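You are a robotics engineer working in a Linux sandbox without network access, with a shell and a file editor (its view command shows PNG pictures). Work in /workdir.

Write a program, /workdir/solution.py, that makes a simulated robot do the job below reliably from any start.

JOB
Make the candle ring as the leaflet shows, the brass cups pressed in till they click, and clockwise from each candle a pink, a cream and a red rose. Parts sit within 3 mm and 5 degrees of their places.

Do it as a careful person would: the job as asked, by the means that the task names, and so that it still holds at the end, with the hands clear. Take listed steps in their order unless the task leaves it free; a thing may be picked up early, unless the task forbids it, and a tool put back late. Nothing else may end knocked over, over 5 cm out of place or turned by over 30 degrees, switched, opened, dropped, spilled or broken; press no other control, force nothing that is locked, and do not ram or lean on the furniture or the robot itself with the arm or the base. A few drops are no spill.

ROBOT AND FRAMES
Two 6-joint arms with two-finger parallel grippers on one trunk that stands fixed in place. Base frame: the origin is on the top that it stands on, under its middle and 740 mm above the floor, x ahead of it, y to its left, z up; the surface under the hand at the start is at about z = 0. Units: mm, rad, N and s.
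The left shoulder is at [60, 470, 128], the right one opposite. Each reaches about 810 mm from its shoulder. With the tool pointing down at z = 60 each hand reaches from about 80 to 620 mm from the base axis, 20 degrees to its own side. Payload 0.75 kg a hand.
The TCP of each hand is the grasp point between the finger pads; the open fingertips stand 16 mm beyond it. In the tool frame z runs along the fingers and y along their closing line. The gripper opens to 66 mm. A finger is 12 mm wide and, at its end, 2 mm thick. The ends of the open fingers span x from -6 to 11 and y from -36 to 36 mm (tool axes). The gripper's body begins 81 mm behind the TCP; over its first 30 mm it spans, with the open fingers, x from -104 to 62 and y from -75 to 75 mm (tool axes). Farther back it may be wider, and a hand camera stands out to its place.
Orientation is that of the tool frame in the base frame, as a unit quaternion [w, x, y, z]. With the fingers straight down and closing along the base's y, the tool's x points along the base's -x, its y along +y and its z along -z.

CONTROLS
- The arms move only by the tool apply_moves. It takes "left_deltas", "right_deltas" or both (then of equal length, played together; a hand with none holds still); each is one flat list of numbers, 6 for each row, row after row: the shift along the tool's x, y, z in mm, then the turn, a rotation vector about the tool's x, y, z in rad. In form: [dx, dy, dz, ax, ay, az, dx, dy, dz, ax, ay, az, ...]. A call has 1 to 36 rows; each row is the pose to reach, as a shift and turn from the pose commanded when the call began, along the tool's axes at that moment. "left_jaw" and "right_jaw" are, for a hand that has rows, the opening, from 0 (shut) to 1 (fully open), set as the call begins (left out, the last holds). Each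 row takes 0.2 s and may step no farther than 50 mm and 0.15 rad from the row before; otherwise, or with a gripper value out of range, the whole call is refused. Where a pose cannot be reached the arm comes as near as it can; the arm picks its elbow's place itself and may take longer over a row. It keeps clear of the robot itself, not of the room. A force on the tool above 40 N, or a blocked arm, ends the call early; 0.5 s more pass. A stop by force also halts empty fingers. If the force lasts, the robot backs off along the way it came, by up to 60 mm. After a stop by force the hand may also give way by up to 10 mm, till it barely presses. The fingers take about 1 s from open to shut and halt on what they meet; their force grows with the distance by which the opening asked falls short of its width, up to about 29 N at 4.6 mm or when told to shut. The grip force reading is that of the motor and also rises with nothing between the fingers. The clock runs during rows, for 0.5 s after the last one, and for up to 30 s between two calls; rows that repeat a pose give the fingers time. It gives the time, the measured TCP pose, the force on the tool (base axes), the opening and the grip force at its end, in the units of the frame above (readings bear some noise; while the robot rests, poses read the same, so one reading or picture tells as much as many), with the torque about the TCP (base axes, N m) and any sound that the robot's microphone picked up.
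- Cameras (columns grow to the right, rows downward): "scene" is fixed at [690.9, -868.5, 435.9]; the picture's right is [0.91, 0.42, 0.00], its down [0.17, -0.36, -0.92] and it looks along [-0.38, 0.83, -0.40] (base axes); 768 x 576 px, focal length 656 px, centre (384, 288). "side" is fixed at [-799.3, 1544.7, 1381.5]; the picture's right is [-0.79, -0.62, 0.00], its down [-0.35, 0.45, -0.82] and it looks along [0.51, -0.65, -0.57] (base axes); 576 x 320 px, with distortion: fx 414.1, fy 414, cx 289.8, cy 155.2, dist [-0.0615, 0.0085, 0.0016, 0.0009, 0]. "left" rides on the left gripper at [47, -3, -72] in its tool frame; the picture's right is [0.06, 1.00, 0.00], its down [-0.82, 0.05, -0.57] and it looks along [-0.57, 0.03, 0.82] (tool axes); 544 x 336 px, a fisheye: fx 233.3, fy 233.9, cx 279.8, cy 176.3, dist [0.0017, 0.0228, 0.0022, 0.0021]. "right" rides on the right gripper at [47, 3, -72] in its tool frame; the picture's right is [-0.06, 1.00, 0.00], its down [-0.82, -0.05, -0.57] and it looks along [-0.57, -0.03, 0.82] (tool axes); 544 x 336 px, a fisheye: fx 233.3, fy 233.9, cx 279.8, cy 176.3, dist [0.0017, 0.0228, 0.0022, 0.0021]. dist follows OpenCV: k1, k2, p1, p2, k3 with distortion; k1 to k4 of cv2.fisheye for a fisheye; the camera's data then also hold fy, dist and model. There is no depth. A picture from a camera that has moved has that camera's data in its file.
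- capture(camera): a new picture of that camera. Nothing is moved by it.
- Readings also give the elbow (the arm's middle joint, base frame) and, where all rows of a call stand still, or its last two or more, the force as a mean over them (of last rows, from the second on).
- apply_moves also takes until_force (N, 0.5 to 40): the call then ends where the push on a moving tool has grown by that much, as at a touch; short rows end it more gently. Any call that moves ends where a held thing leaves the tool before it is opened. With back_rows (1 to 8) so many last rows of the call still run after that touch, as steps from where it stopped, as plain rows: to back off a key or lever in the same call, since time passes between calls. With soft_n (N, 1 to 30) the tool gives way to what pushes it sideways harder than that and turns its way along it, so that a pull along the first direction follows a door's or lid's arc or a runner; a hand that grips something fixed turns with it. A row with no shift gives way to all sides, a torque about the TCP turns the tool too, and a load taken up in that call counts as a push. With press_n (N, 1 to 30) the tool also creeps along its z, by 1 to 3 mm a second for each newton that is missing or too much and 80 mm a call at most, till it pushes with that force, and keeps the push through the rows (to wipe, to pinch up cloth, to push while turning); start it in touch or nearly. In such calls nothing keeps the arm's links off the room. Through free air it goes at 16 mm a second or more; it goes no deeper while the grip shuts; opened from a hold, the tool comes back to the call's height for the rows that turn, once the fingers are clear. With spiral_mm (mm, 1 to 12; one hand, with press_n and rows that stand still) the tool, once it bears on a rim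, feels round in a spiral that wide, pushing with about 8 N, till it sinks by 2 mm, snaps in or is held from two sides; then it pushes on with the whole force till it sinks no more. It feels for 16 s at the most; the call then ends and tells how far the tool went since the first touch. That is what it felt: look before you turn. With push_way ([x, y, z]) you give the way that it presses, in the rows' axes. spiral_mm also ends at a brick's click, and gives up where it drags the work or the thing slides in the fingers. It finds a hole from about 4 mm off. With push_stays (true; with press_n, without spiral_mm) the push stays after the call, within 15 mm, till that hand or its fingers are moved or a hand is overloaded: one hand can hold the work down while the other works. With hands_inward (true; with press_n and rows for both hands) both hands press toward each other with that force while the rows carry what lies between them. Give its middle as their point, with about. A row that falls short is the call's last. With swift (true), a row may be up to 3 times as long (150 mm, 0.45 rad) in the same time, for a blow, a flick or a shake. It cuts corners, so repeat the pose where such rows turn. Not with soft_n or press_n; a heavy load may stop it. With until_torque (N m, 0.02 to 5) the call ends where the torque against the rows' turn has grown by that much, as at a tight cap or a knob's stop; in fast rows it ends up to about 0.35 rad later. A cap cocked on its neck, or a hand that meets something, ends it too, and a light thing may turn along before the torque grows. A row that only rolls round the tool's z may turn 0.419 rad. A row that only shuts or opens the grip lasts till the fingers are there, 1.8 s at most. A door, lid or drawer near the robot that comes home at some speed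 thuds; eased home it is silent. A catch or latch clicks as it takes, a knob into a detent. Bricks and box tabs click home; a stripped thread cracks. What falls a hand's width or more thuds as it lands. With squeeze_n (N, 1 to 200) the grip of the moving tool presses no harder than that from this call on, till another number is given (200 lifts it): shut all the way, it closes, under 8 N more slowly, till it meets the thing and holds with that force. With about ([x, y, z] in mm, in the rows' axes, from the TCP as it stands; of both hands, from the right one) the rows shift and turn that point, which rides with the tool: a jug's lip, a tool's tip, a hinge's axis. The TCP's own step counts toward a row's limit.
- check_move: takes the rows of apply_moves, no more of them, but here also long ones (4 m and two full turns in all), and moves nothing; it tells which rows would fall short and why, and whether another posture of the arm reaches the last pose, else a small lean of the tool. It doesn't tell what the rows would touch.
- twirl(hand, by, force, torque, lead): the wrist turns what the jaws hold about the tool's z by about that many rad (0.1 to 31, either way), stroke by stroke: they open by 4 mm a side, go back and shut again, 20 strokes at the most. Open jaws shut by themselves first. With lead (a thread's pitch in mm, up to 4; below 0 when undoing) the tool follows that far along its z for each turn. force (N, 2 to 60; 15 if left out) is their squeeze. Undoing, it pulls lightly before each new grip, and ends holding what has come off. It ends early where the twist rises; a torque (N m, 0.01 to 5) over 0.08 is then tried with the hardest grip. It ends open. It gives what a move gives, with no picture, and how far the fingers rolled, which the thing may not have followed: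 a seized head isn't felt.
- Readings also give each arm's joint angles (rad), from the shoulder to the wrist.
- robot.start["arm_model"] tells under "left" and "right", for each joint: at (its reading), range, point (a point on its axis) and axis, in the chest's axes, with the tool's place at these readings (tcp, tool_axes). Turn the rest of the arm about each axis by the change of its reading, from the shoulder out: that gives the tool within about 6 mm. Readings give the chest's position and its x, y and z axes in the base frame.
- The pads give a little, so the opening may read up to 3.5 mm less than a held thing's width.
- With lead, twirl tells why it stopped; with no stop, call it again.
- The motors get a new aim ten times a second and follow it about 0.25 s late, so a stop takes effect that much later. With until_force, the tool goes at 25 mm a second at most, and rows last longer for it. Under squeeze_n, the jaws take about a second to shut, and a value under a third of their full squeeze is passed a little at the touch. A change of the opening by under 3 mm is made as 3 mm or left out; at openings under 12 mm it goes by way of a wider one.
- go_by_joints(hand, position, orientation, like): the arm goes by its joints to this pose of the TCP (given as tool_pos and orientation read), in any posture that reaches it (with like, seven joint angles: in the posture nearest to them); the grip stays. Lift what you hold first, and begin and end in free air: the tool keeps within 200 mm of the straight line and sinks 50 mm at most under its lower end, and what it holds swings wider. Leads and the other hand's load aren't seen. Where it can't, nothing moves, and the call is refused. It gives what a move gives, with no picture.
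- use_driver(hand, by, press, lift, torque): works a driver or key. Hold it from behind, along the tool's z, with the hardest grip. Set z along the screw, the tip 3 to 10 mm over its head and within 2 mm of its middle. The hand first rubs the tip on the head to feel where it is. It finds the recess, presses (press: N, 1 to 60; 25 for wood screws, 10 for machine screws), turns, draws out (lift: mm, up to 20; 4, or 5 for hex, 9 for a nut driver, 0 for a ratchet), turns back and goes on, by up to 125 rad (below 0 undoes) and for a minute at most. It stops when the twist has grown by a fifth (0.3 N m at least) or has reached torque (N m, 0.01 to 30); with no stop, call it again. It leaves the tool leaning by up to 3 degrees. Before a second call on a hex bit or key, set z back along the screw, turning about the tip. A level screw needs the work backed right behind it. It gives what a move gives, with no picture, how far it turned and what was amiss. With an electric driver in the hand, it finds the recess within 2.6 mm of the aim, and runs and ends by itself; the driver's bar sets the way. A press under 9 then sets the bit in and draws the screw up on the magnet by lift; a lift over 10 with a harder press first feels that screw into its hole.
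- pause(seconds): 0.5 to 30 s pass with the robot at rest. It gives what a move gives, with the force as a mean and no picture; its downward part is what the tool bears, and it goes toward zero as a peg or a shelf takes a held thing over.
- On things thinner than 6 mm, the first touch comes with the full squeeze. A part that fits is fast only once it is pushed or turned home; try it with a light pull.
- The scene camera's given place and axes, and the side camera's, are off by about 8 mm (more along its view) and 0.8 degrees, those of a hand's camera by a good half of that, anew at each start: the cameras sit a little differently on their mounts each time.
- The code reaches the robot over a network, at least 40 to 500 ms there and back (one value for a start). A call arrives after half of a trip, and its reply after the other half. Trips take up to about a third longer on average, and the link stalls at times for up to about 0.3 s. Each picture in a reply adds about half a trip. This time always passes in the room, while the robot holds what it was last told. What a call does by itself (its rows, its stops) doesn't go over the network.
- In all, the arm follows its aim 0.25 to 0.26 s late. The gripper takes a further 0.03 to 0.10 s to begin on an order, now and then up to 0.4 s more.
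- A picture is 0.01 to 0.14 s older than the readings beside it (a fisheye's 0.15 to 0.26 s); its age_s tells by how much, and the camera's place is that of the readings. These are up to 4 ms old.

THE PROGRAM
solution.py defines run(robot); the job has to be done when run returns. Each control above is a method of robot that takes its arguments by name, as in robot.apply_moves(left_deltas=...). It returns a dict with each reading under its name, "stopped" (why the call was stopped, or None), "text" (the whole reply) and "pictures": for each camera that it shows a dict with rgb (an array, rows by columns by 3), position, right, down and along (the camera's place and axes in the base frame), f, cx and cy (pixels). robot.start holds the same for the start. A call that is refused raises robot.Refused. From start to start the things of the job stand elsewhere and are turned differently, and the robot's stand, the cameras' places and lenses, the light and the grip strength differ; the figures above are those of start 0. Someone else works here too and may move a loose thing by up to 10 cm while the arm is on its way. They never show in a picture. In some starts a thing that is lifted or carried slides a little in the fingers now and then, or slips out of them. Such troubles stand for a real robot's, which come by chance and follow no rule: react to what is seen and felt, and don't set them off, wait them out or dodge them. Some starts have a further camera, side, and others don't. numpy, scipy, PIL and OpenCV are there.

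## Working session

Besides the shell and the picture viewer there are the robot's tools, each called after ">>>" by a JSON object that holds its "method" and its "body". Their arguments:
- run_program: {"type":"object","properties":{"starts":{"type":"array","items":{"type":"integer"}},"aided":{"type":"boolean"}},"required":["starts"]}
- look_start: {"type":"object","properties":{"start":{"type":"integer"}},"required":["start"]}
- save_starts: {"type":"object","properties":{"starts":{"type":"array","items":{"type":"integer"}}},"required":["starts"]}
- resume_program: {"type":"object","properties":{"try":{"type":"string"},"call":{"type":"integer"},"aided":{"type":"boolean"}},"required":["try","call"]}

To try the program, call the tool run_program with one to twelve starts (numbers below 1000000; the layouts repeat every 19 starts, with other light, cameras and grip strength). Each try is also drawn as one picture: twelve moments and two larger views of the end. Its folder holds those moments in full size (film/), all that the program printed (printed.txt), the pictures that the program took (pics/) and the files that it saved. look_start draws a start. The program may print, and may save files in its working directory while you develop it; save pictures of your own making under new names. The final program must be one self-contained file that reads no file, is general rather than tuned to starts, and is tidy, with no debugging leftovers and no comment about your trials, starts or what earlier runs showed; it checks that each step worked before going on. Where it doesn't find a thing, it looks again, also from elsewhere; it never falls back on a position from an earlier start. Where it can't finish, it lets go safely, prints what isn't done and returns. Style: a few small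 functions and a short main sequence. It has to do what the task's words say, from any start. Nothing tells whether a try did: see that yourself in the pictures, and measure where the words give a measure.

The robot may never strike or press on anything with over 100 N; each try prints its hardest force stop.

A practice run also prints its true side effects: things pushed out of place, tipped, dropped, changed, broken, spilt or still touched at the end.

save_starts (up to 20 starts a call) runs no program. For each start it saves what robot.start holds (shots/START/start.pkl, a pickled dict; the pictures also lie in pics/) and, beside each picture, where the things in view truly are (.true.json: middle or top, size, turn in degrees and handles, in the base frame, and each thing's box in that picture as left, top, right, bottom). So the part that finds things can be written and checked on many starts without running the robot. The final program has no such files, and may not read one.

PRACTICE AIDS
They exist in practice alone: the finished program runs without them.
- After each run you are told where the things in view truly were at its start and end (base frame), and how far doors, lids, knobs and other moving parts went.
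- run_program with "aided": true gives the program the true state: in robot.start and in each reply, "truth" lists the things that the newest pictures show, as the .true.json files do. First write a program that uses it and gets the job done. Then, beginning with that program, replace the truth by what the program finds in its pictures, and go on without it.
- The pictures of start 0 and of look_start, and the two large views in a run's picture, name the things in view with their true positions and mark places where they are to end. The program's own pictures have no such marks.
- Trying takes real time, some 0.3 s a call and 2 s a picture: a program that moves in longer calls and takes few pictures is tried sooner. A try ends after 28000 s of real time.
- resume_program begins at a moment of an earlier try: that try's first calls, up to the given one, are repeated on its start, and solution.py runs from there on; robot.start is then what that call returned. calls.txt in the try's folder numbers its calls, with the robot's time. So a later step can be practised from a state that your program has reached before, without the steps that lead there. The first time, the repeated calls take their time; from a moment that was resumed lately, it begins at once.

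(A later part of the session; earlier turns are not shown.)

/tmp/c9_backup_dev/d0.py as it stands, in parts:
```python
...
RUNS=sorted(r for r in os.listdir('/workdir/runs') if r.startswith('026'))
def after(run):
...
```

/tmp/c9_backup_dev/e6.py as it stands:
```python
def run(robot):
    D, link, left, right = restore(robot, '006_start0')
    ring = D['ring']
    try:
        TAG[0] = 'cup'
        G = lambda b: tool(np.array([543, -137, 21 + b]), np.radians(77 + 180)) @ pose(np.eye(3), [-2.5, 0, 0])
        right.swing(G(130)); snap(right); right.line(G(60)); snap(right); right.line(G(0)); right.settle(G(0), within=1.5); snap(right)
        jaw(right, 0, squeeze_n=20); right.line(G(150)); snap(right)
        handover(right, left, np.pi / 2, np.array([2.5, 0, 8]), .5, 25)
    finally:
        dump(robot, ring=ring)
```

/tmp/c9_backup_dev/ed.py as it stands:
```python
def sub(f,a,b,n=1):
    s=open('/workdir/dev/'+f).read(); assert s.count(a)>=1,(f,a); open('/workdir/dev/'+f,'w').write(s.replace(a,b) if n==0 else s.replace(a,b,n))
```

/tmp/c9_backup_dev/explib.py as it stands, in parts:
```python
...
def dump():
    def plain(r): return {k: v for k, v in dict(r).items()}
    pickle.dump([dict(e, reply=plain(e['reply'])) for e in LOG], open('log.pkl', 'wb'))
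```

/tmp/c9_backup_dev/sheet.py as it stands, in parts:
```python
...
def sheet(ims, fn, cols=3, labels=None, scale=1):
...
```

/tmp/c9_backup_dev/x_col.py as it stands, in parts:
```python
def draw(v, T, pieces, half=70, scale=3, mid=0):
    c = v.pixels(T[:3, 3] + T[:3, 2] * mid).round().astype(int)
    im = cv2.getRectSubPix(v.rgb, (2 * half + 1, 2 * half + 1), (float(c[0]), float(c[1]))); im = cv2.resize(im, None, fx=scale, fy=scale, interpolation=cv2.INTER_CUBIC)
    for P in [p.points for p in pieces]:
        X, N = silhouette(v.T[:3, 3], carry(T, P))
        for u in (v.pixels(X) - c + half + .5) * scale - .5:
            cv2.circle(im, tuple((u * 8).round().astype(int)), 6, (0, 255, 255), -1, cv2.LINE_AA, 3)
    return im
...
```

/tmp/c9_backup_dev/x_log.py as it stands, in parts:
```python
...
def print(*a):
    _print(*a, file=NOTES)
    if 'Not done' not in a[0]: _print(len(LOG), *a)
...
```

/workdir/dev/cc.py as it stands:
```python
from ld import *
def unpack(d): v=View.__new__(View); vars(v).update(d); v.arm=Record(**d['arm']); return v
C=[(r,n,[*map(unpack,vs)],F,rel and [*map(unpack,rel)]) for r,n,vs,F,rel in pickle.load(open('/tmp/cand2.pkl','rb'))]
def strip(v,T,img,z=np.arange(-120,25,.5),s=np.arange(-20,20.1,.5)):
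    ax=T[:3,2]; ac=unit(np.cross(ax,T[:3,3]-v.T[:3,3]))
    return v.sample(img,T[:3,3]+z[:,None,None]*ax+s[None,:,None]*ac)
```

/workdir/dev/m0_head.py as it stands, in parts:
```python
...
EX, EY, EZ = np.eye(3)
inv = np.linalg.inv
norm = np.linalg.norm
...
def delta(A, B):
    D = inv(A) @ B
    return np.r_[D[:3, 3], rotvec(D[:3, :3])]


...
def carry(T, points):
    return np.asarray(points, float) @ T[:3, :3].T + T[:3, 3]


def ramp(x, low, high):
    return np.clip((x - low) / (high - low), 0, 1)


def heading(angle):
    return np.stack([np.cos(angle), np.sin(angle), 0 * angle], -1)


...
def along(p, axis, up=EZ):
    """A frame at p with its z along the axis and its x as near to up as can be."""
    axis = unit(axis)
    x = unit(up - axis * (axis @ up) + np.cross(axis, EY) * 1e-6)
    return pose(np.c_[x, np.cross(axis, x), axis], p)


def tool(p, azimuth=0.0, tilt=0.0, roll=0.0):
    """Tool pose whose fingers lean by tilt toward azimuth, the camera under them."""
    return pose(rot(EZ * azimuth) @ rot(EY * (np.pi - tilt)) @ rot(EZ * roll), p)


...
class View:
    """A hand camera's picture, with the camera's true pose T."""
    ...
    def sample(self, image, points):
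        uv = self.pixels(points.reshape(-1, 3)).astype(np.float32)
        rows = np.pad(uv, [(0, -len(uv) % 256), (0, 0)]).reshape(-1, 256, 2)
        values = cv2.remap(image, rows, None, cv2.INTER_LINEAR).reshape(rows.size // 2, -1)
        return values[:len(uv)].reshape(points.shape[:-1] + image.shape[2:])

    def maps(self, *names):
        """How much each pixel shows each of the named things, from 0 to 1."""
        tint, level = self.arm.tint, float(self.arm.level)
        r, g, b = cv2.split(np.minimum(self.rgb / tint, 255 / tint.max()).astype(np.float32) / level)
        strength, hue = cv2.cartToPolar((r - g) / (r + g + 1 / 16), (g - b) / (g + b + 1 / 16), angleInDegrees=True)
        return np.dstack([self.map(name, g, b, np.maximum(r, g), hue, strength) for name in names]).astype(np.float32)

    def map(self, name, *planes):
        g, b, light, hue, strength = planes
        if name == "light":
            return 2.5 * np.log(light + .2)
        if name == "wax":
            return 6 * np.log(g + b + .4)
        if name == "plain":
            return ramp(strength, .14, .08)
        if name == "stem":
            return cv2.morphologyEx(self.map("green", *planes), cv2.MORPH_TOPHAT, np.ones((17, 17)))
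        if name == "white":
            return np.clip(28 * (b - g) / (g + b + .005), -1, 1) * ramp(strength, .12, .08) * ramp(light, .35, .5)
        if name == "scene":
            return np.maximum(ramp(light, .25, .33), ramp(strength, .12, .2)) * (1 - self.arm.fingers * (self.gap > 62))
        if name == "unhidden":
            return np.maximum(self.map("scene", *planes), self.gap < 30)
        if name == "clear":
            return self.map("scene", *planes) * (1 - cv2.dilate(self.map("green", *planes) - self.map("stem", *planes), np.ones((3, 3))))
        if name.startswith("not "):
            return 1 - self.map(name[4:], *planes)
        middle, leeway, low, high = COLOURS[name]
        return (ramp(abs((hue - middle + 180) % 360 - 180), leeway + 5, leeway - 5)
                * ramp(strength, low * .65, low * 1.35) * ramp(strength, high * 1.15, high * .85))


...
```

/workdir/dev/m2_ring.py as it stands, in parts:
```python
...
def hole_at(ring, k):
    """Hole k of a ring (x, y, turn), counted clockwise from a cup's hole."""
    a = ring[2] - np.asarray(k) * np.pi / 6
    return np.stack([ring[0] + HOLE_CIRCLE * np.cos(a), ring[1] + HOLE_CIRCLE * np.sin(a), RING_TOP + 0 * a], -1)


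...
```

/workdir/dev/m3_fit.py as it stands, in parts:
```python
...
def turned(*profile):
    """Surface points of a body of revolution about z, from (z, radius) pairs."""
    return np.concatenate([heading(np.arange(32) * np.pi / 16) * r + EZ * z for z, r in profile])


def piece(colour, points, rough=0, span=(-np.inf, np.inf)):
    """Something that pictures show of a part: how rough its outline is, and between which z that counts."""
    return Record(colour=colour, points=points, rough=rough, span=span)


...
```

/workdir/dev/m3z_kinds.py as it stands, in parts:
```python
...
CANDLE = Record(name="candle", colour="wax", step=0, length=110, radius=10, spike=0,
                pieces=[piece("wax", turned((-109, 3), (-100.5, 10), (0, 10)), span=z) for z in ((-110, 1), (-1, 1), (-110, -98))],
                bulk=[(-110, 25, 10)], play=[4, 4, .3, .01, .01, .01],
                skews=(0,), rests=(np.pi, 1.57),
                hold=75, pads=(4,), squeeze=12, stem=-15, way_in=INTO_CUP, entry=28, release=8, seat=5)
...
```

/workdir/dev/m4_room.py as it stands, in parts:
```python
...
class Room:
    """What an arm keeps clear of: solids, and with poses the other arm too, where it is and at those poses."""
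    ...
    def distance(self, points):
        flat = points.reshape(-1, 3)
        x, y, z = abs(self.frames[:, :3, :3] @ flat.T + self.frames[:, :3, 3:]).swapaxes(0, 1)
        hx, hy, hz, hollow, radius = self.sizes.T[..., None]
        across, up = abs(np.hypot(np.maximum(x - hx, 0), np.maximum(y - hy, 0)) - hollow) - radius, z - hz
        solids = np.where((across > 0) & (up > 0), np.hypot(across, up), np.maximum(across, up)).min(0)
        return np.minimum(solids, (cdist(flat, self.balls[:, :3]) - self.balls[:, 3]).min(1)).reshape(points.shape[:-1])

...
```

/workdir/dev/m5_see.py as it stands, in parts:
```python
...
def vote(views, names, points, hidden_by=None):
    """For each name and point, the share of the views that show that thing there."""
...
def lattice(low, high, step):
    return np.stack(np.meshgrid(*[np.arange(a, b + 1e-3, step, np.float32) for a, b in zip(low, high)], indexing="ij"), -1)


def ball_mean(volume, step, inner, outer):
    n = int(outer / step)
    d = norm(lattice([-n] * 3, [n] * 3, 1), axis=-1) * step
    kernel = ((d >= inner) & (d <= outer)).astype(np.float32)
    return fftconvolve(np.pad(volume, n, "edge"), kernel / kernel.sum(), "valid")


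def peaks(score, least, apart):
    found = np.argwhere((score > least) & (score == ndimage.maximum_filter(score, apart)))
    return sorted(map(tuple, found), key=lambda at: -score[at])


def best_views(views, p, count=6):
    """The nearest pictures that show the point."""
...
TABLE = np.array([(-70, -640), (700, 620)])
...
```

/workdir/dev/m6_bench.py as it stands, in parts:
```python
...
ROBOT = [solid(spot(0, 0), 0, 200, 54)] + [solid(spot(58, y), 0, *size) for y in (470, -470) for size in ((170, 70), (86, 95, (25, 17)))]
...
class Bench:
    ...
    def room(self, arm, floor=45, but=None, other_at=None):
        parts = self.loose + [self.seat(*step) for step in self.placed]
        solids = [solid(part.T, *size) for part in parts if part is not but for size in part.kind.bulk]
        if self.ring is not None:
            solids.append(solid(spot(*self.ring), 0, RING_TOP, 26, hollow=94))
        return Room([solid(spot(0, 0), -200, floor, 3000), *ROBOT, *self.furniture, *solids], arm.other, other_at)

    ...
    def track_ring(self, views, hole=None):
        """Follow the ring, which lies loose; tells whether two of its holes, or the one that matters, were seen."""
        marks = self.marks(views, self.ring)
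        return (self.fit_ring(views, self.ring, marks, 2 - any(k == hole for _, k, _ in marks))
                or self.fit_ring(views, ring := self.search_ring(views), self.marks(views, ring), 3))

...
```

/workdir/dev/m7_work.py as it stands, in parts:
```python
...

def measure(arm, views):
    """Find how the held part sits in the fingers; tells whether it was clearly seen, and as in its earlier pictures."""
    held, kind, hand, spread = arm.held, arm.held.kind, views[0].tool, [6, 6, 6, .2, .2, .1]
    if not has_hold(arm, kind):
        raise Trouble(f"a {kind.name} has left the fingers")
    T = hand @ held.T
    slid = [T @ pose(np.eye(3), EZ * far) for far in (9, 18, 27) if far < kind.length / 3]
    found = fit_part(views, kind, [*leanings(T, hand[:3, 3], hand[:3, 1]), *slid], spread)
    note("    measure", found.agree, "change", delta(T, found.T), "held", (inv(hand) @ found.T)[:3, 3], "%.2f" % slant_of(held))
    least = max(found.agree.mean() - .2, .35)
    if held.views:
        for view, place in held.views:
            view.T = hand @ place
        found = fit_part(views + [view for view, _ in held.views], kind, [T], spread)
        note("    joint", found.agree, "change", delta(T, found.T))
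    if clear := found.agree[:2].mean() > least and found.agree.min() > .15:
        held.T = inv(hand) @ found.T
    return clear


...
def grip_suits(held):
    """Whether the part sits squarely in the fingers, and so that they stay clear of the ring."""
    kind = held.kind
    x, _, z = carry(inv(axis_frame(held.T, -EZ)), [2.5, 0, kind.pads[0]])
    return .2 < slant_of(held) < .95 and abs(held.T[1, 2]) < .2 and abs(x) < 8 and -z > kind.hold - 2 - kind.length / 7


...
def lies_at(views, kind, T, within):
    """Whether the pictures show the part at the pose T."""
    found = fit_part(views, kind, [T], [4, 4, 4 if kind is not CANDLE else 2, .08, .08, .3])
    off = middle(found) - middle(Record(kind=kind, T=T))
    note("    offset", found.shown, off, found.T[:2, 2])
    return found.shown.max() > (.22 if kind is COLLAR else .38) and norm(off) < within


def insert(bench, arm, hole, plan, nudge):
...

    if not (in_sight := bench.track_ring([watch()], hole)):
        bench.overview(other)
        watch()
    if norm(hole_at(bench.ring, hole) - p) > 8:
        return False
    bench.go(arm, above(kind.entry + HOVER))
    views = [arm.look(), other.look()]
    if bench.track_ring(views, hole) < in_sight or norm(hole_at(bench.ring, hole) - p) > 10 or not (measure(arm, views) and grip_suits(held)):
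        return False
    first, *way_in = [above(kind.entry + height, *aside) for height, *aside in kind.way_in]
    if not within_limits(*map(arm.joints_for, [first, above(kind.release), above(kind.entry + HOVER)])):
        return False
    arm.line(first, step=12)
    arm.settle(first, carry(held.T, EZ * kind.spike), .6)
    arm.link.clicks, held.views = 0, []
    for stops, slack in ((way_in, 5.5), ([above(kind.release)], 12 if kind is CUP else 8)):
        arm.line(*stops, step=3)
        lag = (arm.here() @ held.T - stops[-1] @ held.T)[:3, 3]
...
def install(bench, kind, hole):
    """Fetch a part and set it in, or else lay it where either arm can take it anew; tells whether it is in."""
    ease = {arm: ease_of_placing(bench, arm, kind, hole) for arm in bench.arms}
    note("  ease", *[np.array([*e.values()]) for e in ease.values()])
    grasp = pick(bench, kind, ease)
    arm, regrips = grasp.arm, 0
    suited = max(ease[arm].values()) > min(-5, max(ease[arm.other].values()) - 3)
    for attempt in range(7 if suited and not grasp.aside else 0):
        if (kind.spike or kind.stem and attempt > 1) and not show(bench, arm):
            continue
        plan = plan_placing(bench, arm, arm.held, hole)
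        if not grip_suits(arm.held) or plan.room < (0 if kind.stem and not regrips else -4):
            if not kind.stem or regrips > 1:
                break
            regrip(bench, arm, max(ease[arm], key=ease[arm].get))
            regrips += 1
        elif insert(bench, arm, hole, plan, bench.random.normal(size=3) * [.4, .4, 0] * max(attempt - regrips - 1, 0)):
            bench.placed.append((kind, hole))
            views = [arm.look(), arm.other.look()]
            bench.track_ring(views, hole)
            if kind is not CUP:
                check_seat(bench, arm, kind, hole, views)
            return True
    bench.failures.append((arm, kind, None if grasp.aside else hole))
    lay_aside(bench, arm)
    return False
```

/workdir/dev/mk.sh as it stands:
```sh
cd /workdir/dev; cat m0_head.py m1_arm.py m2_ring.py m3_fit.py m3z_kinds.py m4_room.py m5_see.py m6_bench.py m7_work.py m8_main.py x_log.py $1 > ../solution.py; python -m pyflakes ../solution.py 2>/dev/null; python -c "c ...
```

```bash
cd /workdir/dev; cat > e10.py <<'EOF'
from cc import *
A=[];B=[];ims=[]
for r,n,views,F,rel in C[:27]:
    H=inv(views[0].tool)@F; p=(rel[0].tool@H)[:3,3]*[1,1,0]+EZ*64
    if n==1240: p=np.array([406.6,-81.1,64])
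    pts=p+turned((0,2),(0,5))
    for L,vs in ((A,rel),(B,views)): L.append([v.sample(v.maps('brass','plain'),pts).mean(0) for v in vs])
    for v in (views[1],rel[1]): ims.append(draw(v,along(p,EZ),[piece('',turned((0,5),(.1,5)))],20,3))
print(np.array(A).reshape(-1,4).T); print(np.array(B).reshape(-1,4).T); sheet(ims,'/tmp/a.png',12)
EOF
python e10.py
```

```text
[[0.   0.   0.   0.   0.   0.   0.   0.   0.   0.   0.   0.   0.   0.   0.   0.   0.   0.   0.   0.   0.   0.   0.   0.   0.   0.   0.  ]
 [1.   1.   1.   1.   1.   1.   1.   1.   1.   1.   1.   1.   1.   1.   1.   1.   1.   1.   1.   1.   1.   1.   1.   1.   1.   1.   1.  ]
 [0.   0.   0.   0.   0.   0.   0.   0.   0.   0.   0.   0.   0.   0.   0.   0.   0.   0.   0.   0.93 0.   0.   0.   0.   0.03 0.   0.  ]
 [1.   1.   1.   1.   0.99 1.   1.   1.   1.   1.   1.   1.   0.3  1.   1.   1.   0.9  1.   0.97 0.   0.99 1.   0.78 1.   0.96 0.92 1.  ]]
[[0.   0.   0.09 0.   0.   0.   0.   0.   0.   0.5  0.31 0.24 0.   0.   0.   1.   0.07 0.   0.   0.17 0.   0.67 0.85 0.5  0.99 1.   1.  ]
 [0.   0.   0.   0.   0.   0.   0.   0.   0.   0.   0.   0.   0.   0.   0.   0.   0.   0.   0.   0.   0.   0.   0.   0.   0.   0.   0.  ]
 [0.81 0.57 0.83 0.89 0.22 0.81 0.98 0.88 0.95 0.86 0.95 0.95 0.09 0.88 0.99 0.9  0.36 0.98 0.72 0.87 0.64 0.93 0.07 0.88 0.64 0.35 0.85]
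 [0.   0.   0.   0.   0.   0.   0.   0.   0.   0.   0.   0.   0.   0.   0.   0.   0.   0.   0.   0.   0.   0.   0.   0.   0.   0.   0.  ]]
```

View /tmp/a.png

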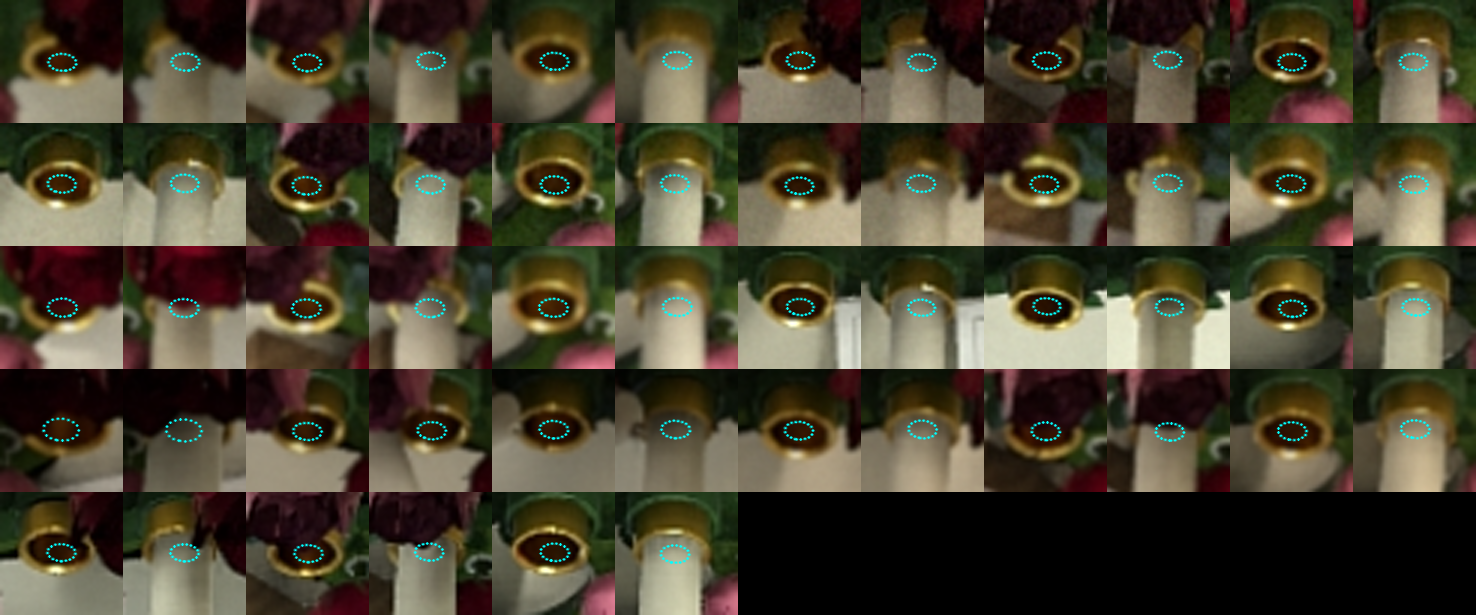

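```bash
cd /workdir/dev; python - <<'EOF'
from ed import sub
sub('m7_work.py','''def measure(arm, views):
    """Find how the held part sits in the fingers; tells whether it was clearly seen, and as in its earlier pictures."""''','''def measure(arm, views, leeway=np.inf):
    """Find how the held part sits in the fingers; tells whether it was clearly seen, as in its earlier pictures and within leeway."""''')
sub('m7_work.py','''found.agree.min() > .15:''','''found.agree.min() > .15 and norm(delta(T, found.T)[:3]) < leeway:''')
sub('m7_work.py','''    if bench.track_ring(views, hole) < in_sight or norm(hole_at(bench.ring, hole) - p) > 10 or not (measure(arm, views) and grip_suits(held)):
        return False
''','''    if bench.track_ring(views, hole) < in_sight or norm(hole_at(bench.ring, hole) - p) > 10:
        return False
    if not (measure(arm, views, 6 if kind is CANDLE else np.inf) and grip_suits(held)):
        return False
''')
sub('m7_work.py','(kind.spike or kind.stem and attempt > 1)','(kind.spike or kind.stem and attempt)')
sub('m7_work.py','''    """Whether the pictures show the part at the pose T."""
''','''    """Whether the pictures show the part at the pose T; a candle has to hide the inside of its cup."""
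    if kind is CANDLE and vote(views, ["brass"], carry(T, turned((-21, 4)))).mean() > .25:
        return False
''')
EOF
cat > b0.py <<'EOF'
from d0 import *
def bars(v):
    wax,plain,seen=cv2.split(v.maps('wax','plain','scene')); best=np.zeros_like(wax)
    y,x=np.mgrid[-12:13,-12:13]
    for scale in (1,.72,.52,.37):
        w,ok=[cv2.resize(m,None,fx=scale,fy=scale,interpolation=cv2.INTER_AREA) for m in (wax,plain*seen)]
        out=0*w
        for t in np.arange(12)*np.pi/12:
            a,c=x*np.cos(t)+y*np.sin(t),y*np.cos(t)-x*np.sin(t)
            def line(at,sig=.8): k=np.exp(-a*a/32-(c-at)**2/2/sig**2); return (k/k.sum()).astype(np.float32)
            e=abs(cv2.filter2D(w,-1,line(1)-line(-1)))
            e=ramp(e-cv2.filter2D(e,-1,(line(3)+line(-3))/2),.02,.12).astype(np.float32)
            out=np.maximum(out,np.minimum(cv2.filter2D(e,-1,line(5)),cv2.filter2D(e,-1,line(-5)))*cv2.filter2D(ok,-1,line(0,2))**3)
        best=np.maximum(best,cv2.resize(out,wax.shape[::-1]))
    return best
if __name__=='__main__':
    ims=[]
    for run in RUNS[:4]:
        D,views,T=after(run); t=[t for t in T if t['name']=='candle' and t['centre'][2]!=61][0]; print(t['centre'],t['tilt'])
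        v=best_views(views,t['p'],2)[1]; t0=time.time(); B=bars(v); print(time.time()-t0)
        ims+=[v.rgb,(np.clip(B,0,1)*255).astype(np.uint8)]
    sheet(ims,'/tmp/a.png',4,scale=.8)
EOF
python b0.py
```

```text
[341.0, -109.0, 91.0] 0
0.9424459934234619
[450.0, -131.0, 55.0] 0
0.8983066082000732
[13.0, -313.0, 10.0] 90
0.9359433650970459
[372.0, -49.0, 10.0] 90
0.9481244087219238
```

View /tmp/a.png

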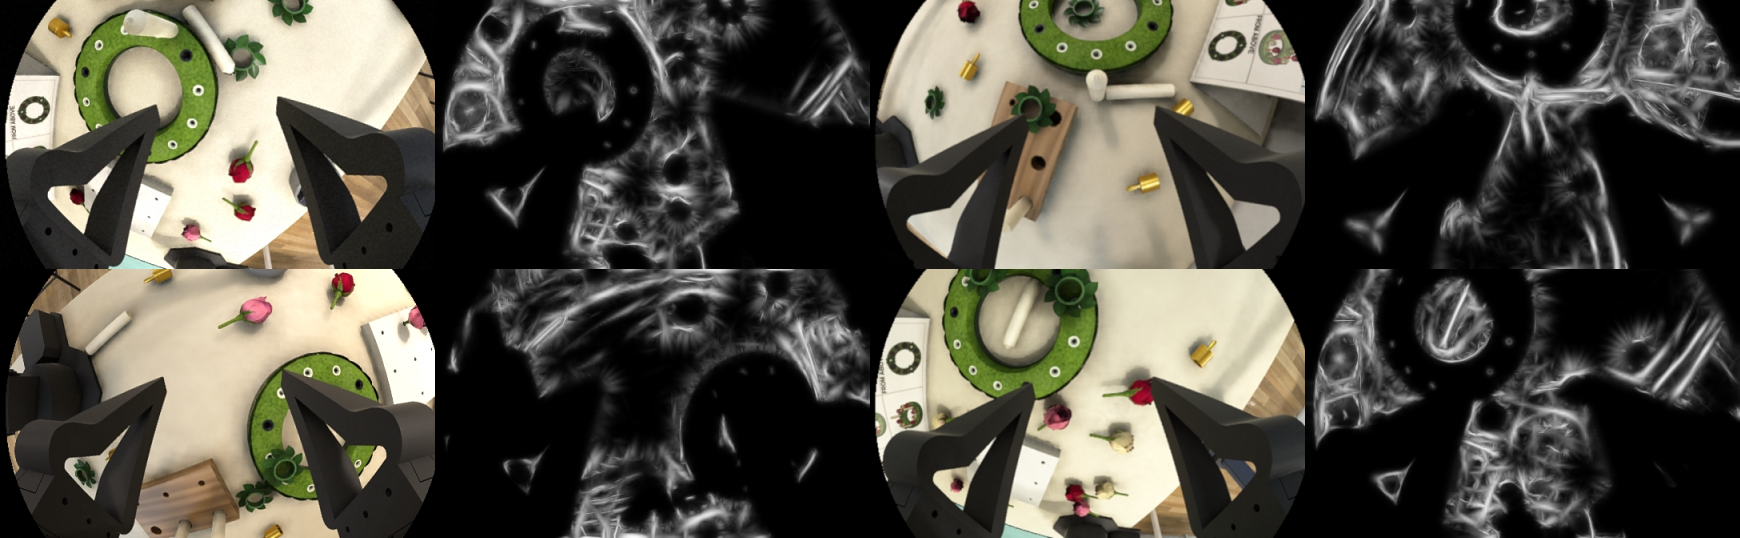

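```bash
cd /workdir/dev; cat > b1.py <<'EOF'
from d0 import *
import ld
_map=View.map
def map(self,name,*planes):
    if name=='ridge':
        g,b,light,hue,strength=planes
        im=cv2.GaussianBlur(np.log(g+b+.4)+.3*_map(self,'plain',*planes),(0,0),1).astype(np.float32)
        return ramp(cv2.morphologyEx(im,cv2.MORPH_TOPHAT,cv2.getStructuringElement(cv2.MORPH_ELLIPSE,(27,27))),.0,.15)*_map(self,'plain',*planes)
    return _map(self,name,*planes)
View.map=map
if __name__=='__main__':
    ims=[]
    for run in RUNS:
        D,views,T=after(run); pts=lattice((-40,-480,10),(640,300,100),5)
        V=vote(views,['ridge'],pts)[0]; pickle.dump(V,open(f'/tmp/ridge_{run}.pkl','wb'))
        S=ball_mean(V,5,0,9)-ball_mean(V,5,14,22)
        for M in (V.max(2),S.max(2)*2.5):
            im=cv2.cvtColor(cv2.resize((np.clip(M,0,1)*255).astype(np.uint8),None,fx=2,fy=2),cv2.COLOR_GRAY2RGB)
            for t in T:
                if t['name']=='candle': cv2.circle(im,(int((t['p'][1]+480)*.4),int((t['p'][0]+40)*.4)),14,(255,0,0) if t['tilt']<20 else (0,255,0),1)
            ims.append(im)
    sheet(ims,'/tmp/a.png',6)
EOF
time python b1.py
```

```text
real	0m27.446s
user	0m26.814s
sys	0m0.174s
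```

View /tmp/a.png

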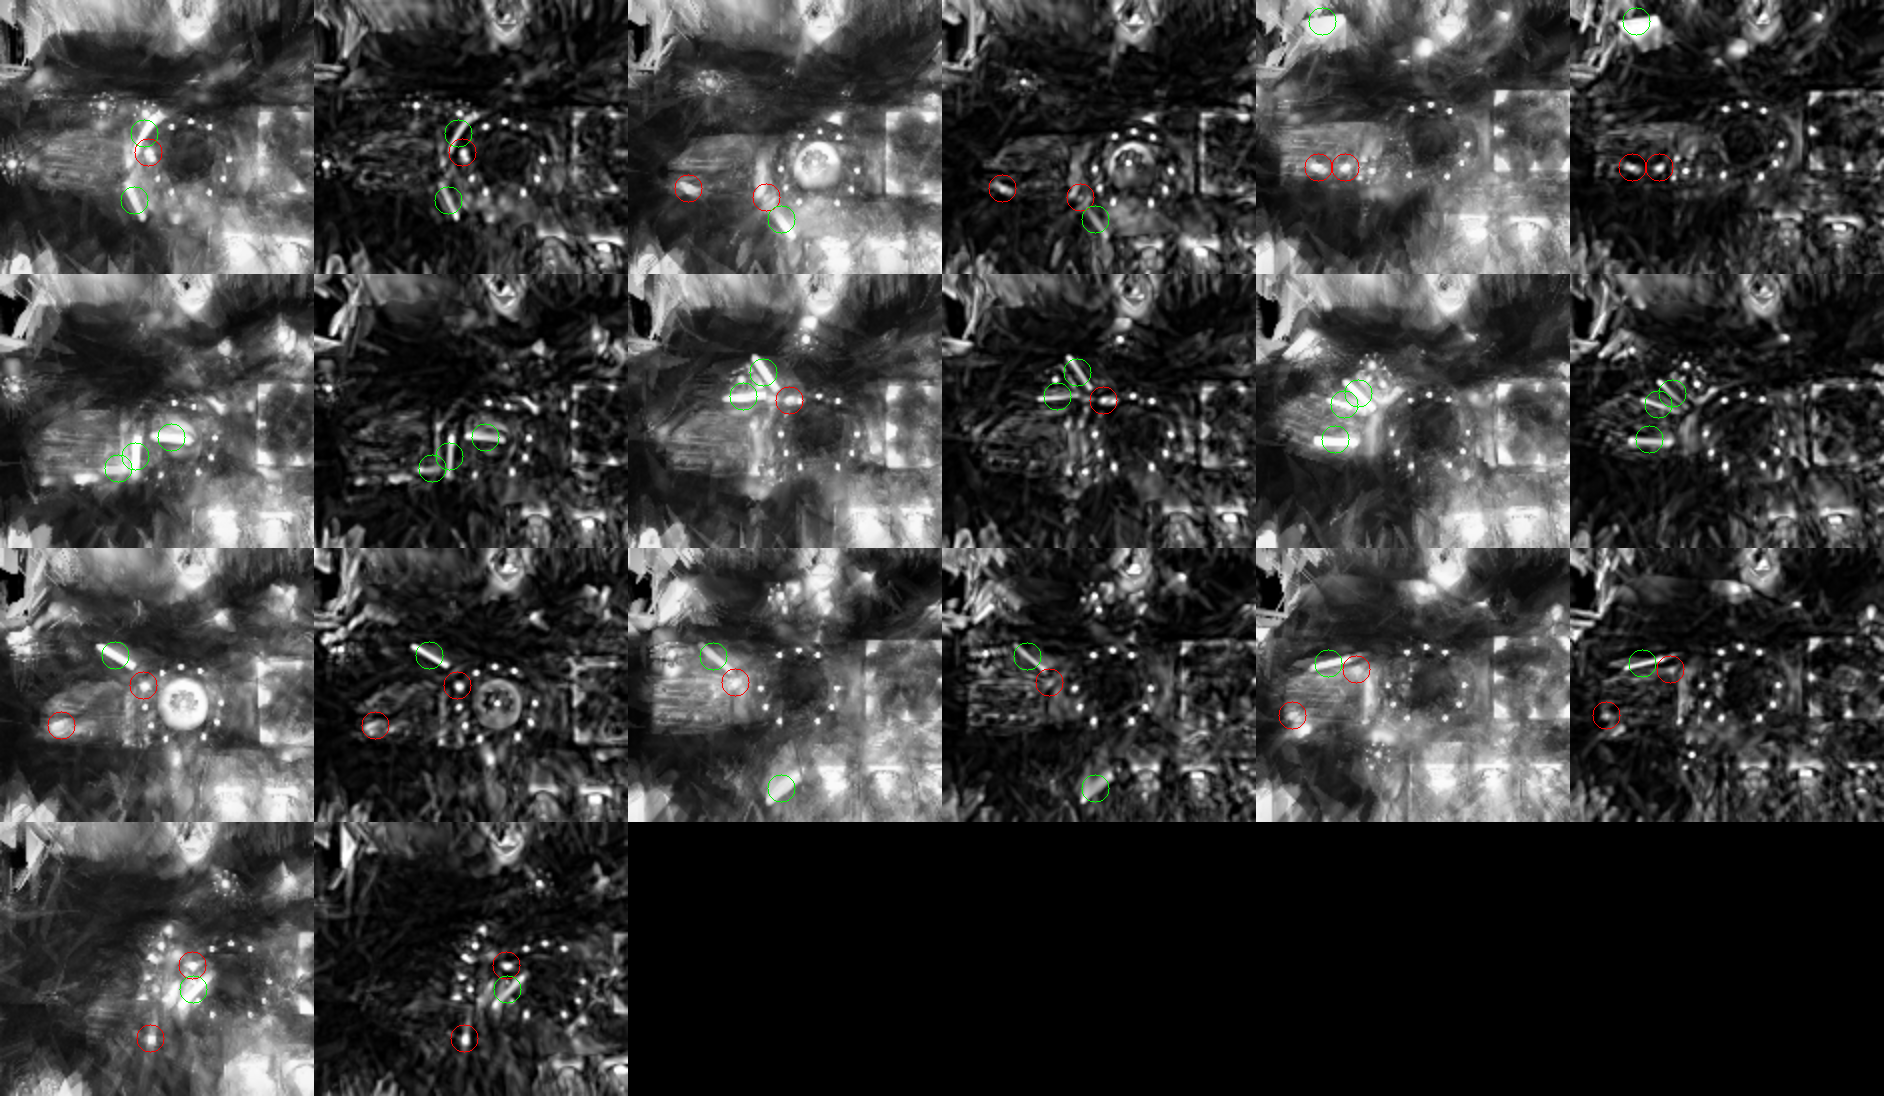

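```bash
cd /workdir/dev; python - <<'EOF'
from ed import sub
sub('m0_head.py','''        if name == "stem":''','''        if name == "ridge":
            bright = cv2.GaussianBlur(np.log(g + b + .4) + .3 * self.map("plain", *planes), (0, 0), 1)
            disc = cv2.getStructuringElement(cv2.MORPH_ELLIPSE, (27, 27))
            return ramp(cv2.morphologyEx(bright, cv2.MORPH_TOPHAT, disc), 0, .15) * self.map("plain", *planes)
        if name == "stem":''')
EOF
cat > b2.py <<'EOF'
from d0 import *
import ld,functools
View.maps=functools.lru_cache(100)(View.maps)
exec(open('e6.py').read().split('def blemish')[1].split('X=[]')[0].join(['def blemish','']))
def ways_(n):
    up = np.linspace(-1, 1, n)
    return heading(np.arange(n) * 2.39996) * np.sqrt(1 - up ** 2)[:, None] + EZ * up[:, None]
def cands(views,points,volume):
    tube = (ball_mean(volume, 5, 0, 9) - ball_mean(volume, 5, 14, 22)) * (points[..., 2] > 5)
    cells, ways = np.argwhere(tube > max(.12,np.sort(tube,None)[-8000])), ways_(500)[:250]
    lines = np.array([np.sort(ndimage.map_coordinates(tube, cells.T[:, None] + np.outer(way, np.arange(-8, 9, 2))[..., None], order=1), axis=0)[:6].mean(0) for way in ways])
    score, best = np.zeros_like(tube), np.zeros(tube.shape, int)
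    score[*cells.T], best[*cells.T] = lines.max(0), lines.argmax(0)
    return [(points[at], ways[best[at]], score[at]) for at in peaks(score, .08, 7)[:20]]
if __name__=='__main__':
  out=[]
  for run in RUNS:
    D,views,T=after(run); points=lattice((*TABLE[0],-10),(*TABLE[1],150),5); t0=time.time()
    V=vote(views,['ridge'],points)[0]; L=cands(views,points,V); t1=time.time()
    P=[t for t in T if t['name']=='candle']; print(run,'%.1f s'%(t1-t0),len(L))
    for t in P:
        k=min(range(len(L)),key=lambda k:norm(L[k][0]-t['p'])); print('   ',t['centre'],t['tilt'],t['yaw'],'rank',k,L[k][0]-t['p'],L[k][1],'%.2f'%L[k][2])
    out.append(L)
  pickle.dump(out,open('/tmp/cands.pkl','wb'))
EOF
time python b2.py
```

```text
026_start19 5.6 s 20
    [341.0, -109.0, 91.0] 0 -25.0 rank 19 [ -2.39  -0.11 -16.  ] [ 0.  0. -1.] 0.29
    [292.0, -119.0, 18.0] 81 -79.0 rank 9 [-3.39 -0.11  7.  ] [ 0.84 -0.55 -0.05] 0.32
    [460.0, -143.0, 10.0] 90 116.0 rank 14 [-1.39 -1.11  5.  ] [-0.87 -0.49 -0.02] 0.30
026_start20 5.5 s 20
    [450.0, -131.0, 55.0] 0 39.0 rank 15 [ 217.13 -151.08   60.  ] [ 0.64  0.51 -0.58] 0.29
    [507.0, -94.0, 10.0] 90 122.0 rank 15 [ 160.13 -188.08  105.  ] [ 0.64  0.51 -0.58] 0.29
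    [429.0, -326.0, 61.0] 0 -79.0 rank 15 [238.13  43.92  54.  ] [ 0.64  0.51 -0.58] 0.29
026_start22 5.4 s 20
    [379.0, -257.0, 61.0] 0 -79.0 rank 9 [-3.69 -3.23  4.  ] [ 0.  0. -1.] 0.34
    [379.0, -325.0, 61.0] 0 -77.0 rank 11 [-3.69 -5.23  4.  ] [ 0.  0. -1.] 0.32
    [13.0, -313.0, 10.0] 90 7.0 rank 2 [ 7.31 12.77 15.  ] [-0.38  0.87 -0.31] 0.39
026_start27 5.4 s 20
    [372.0, -49.0, 10.0] 90 -6.0 rank 19 [ 230.7  -397.56  100.  ] [ 0.68 -0.11 -0.73] 0.32
    [420.0, -139.0, 46.0] 90 -94.0 rank 19 [ 182.7  -307.56   64.  ] [ 0.68 -0.11 -0.73] 0.32
    [448.0, -181.0, 45.0] 45 -170.0 rank 19 [ 154.7  -265.56   65.  ] [ 0.68 -0.11 -0.73] 0.32
026_start28 5.4 s 20
    [273.0, -77.0, 91.0] 0 6.0 rank 18 [-0.81 -2.93  9.  ] [ 0.  0. -1.] 0.29
    [264.0, -192.0, 10.0] 90 5.0 rank 9 [-66.81  52.07   5.  ] [ 0.85  0.52 -0.09] 0.32
    [203.0, -140.0, 10.0] 90 -56.0 rank 9 [-5.81  0.07  5.  ] [ 0.85  0.52 -0.09] 0.32
026_start30 5.3 s 20
    [258.0, -232.0, 10.0] 90 -46.0 rank 12 [ 27.39 -40.26   5.  ] [ 0.31  0.95 -0.02] 0.29
    [373.0, -288.0, 40.0] 90 176.0 rank 8 [ 2.39 -9.26  5.  ] [ 0.02  0.98 -0.21] 0.32
    [286.0, -266.0, 10.0] 90 -17.0 rank 12 [-0.61 -6.26  5.  ] [ 0.31  0.95 -0.02] 0.29
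026_start31 5.3 s 20
    [224.0, -195.0, 10.0] 90 -32.0 rank 0 [-2.85 -3.27  5.  ] [-0.47 -0.88 -0.04] 0.39
    [301.0, -124.0, 91.0] 0 134.0 rank 0 [-79.85 -74.27 -76.  ] [-0.47 -0.88 -0.04] 0.39
    [400.0, -330.0, 74.0] 19 -95.0 rank 10 [-188.85 -113.27   36.  ] [-0.06  0.21 -0.98] 0.32
026_start35 5.5 s 20
    [558.0, -96.0, 10.0] 90 -141.0 rank 18 [-6.09  1.68  5.  ] [-0.62  0.77 -0.15] 0.29
    [229.0, -265.0, 10.0] 90 -41.0 rank 17 [2.91 5.68 5.  ] [ 0.62  0.78 -0.05] 0.29
    [293.0, -211.0, 55.0] 0 -122.0 rank 17 [-61.09 -48.32 -40.  ] [ 0.62  0.78 -0.05] 0.29
026_start36 5.5 s 20
    [268.0, -227.0, 55.0] 0 -42.0 rank 4 [-18.57 -61.47 -40.  ] [-0.25  0.97 -0.04] 0.37
    [253.0, -297.0, 10.0] 90 -167.0 rank 4 [-3.57  8.53  5.  ] [-0.25  0.97 -0.04] 0.37
    [382.0, -386.0, 85.0] 0 -94.0 rank 4 [-132.57   97.53  -70.  ] [-0.25  0.97 -0.04] 0.37
026_start37 5.5 s 20
    [500.0, -105.0, 61.0] 0 -83.0 rank 10 [-111.68   99.47  -16.  ] [ 0.75 -0.65 -0.13] 0.31
    [317.0, 1.0, 91.0] 0 -87.0 rank 10 [ 71.32  -6.53 -46.  ] [ 0.75 -0.65 -0.13] 0.31
    [377.0, 4.0, 46.0] 90 46.0 rank 10 [11.32 -9.53 -1.  ] [ 0.75 -0.65 -0.13] 0.31
real	1m0.613s
user	1m0.280s
sys	0m0.475s
```

```bash
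cd /workdir/dev; python - <<'EOF'
s=open('b2.py').read()
s=s.replace("def cands(views,points,volume):","def cands(views,points,volume,room):")
s=s.replace("* (points[..., 2] > 5)","* (abs(points[..., 2] - 50) < 45)")
s=s.replace("cells, ways = np.argwhere(tube > max(.12,np.sort(tube,None)[-8000])), ways_(500)[:250]","cells, ways = np.argwhere(tube > .1), ways_(500)[:250]; cells=cells[room.distance(points[*cells.T])>8]; print(len(cells))")
s=s.replace("    score, best = np.zeros_like","    lines *= abs(points[*cells.T][:, 2] + 50 * ways[:, 2:] - 27) < 27\n    score, best = np.zeros_like")
s=s.replace("L=cands(views,points,V)","L=cands(views,points,V,Room(ROBOT+D['end']['furniture'][2:]))").replace("[:20]","[:30]")
open('b2.py','w').write(s)
EOF
time python b2.py
```

```text
25126
026_start19 7.7 s 30
    [341.0, -109.0, 91.0] 0 -25.0 rank 4 [  2.61  -0.11 -41.  ] [ 0.31 -0.07 -0.95] 0.24
    [292.0, -119.0, 18.0] 81 -79.0 rank 0 [-3.39 -0.11  7.  ] [ 0.84 -0.55 -0.05] 0.32
    [460.0, -143.0, 10.0] 90 116.0 rank 1 [-1.39 -1.11  5.  ] [-0.87 -0.49 -0.02] 0.30
27416
026_start20 7.8 s 30
    [450.0, -131.0, 55.0] 0 39.0 rank 9 [-47.87 -16.08 -40.  ] [ 1.   -0.01 -0.07] 0.21
    [507.0, -94.0, 10.0] 90 122.0 rank 2 [5.13 1.92 5.  ] [ 0.85  0.52 -0.09] 0.24
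    [429.0, -326.0, 61.0] 0 -79.0 rank 4 [ -1.87   3.92 -11.  ] [-0.04 -0.34 -0.94] 0.23
23456
026_start22 6.9 s 30
    [379.0, -257.0, 61.0] 0 -79.0 rank 4 [  1.31  -3.23 -11.  ] [ 0.17 -0.11 -0.98] 0.28
    [379.0, -325.0, 61.0] 0 -77.0 rank 5 [ -3.69  -5.23 -11.  ] [ 0.09  0.12 -0.99] 0.27
    [13.0, -313.0, 10.0] 90 7.0 rank 0 [ 7.31 12.77 15.  ] [-0.38  0.87 -0.31] 0.39
24876
026_start27 7.2 s 30
    [372.0, -49.0, 10.0] 90 -6.0 rank 0 [-4.3  -7.56 10.  ] [-0.14 -0.99 -0.01] 0.32
    [420.0, -139.0, 46.0] 90 -94.0 rank 1 [-17.3    2.44   4.  ] [ 1.   -0.01 -0.07] 0.31
    [448.0, -181.0, 45.0] 45 -170.0 rank 2 [  4.7  -10.56  10.  ] [ 0.02  0.62 -0.79] 0.23
26279
026_start28 7.6 s 30
    [273.0, -77.0, 91.0] 0 6.0 rank 3 [ -0.81   2.07 -41.  ] [ 0.09  0.12 -0.99] 0.25
    [264.0, -192.0, 10.0] 90 5.0 rank 2 [-1.81  2.07  5.  ] [ 0.07 -1.   -0.06] 0.29
    [203.0, -140.0, 10.0] 90 -56.0 rank 0 [-5.81  0.07  5.  ] [ 0.85  0.52 -0.09] 0.32
23239
026_start30 7.3 s 30
    [258.0, -232.0, 10.0] 90 -46.0 rank 7 [-2.61 -5.26  5.  ] [ 0.71  0.69 -0.14] 0.23
    [373.0, -288.0, 40.0] 90 176.0 rank 0 [ 2.39 -9.26  5.  ] [ 0.02  0.98 -0.21] 0.32
    [286.0, -266.0, 10.0] 90 -17.0 rank 1 [-0.61 -6.26  5.  ] [ 0.31  0.95 -0.02] 0.29
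27626
026_start31 7.4 s 30
    [224.0, -195.0, 10.0] 90 -32.0 rank 0 [-2.85 -3.27  5.  ] [-0.47 -0.88 -0.04] 0.39
    [301.0, -124.0, 91.0] 0 134.0 rank 2 [  0.15   0.73 -41.  ] [ 0.24  0.09 -0.97] 0.25
    [400.0, -330.0, 74.0] 19 -95.0 rank 18 [ 11.15 -18.27 -24.  ] [ 0.09  0.12 -0.99] 0.20
24814
026_start35 7.5 s 30
    [558.0, -96.0, 10.0] 90 -141.0 rank 2 [-6.09  1.68  5.  ] [-0.62  0.77 -0.15] 0.29
    [229.0, -265.0, 10.0] 90 -41.0 rank 1 [2.91 5.68 5.  ] [ 0.62  0.78 -0.05] 0.29
    [293.0, -211.0, 55.0] 0 -122.0 rank 8 [-1.09 -3.32 -5.  ] [-0.07  0.06 -1.  ] 0.20
25316
026_start36 7.8 s 30
    [268.0, -227.0, 55.0] 0 -42.0 rank 12 [-3.57 -1.47 -5.  ] [ 0.01 -0.13 -0.99] 0.20
    [253.0, -297.0, 10.0] 90 -167.0 rank 0 [-3.57  8.53  5.  ] [-0.25  0.97 -0.04] 0.37
    [382.0, -386.0, 85.0] 0 -94.0 rank 4 [  2.43  -7.47 -35.  ] [ 0.09  0.12 -0.99] 0.22
26537
026_start37 8.0 s 30
    [500.0, -105.0, 61.0] 0 -83.0 rank 5 [-16.68   4.47 -11.  ] [ 0.68 -0.11 -0.73] 0.22
    [317.0, 1.0, 91.0] 0 -87.0 rank 3 [  1.32  -1.53 -41.  ] [ 0.09  0.28 -0.96] 0.24
    [377.0, 4.0, 46.0] 90 46.0 rank 0 [11.32 -9.53 -1.  ] [ 0.75 -0.65 -0.13] 0.31
real	1m21.518s
user	1m20.751s
sys	0m0.749s
```

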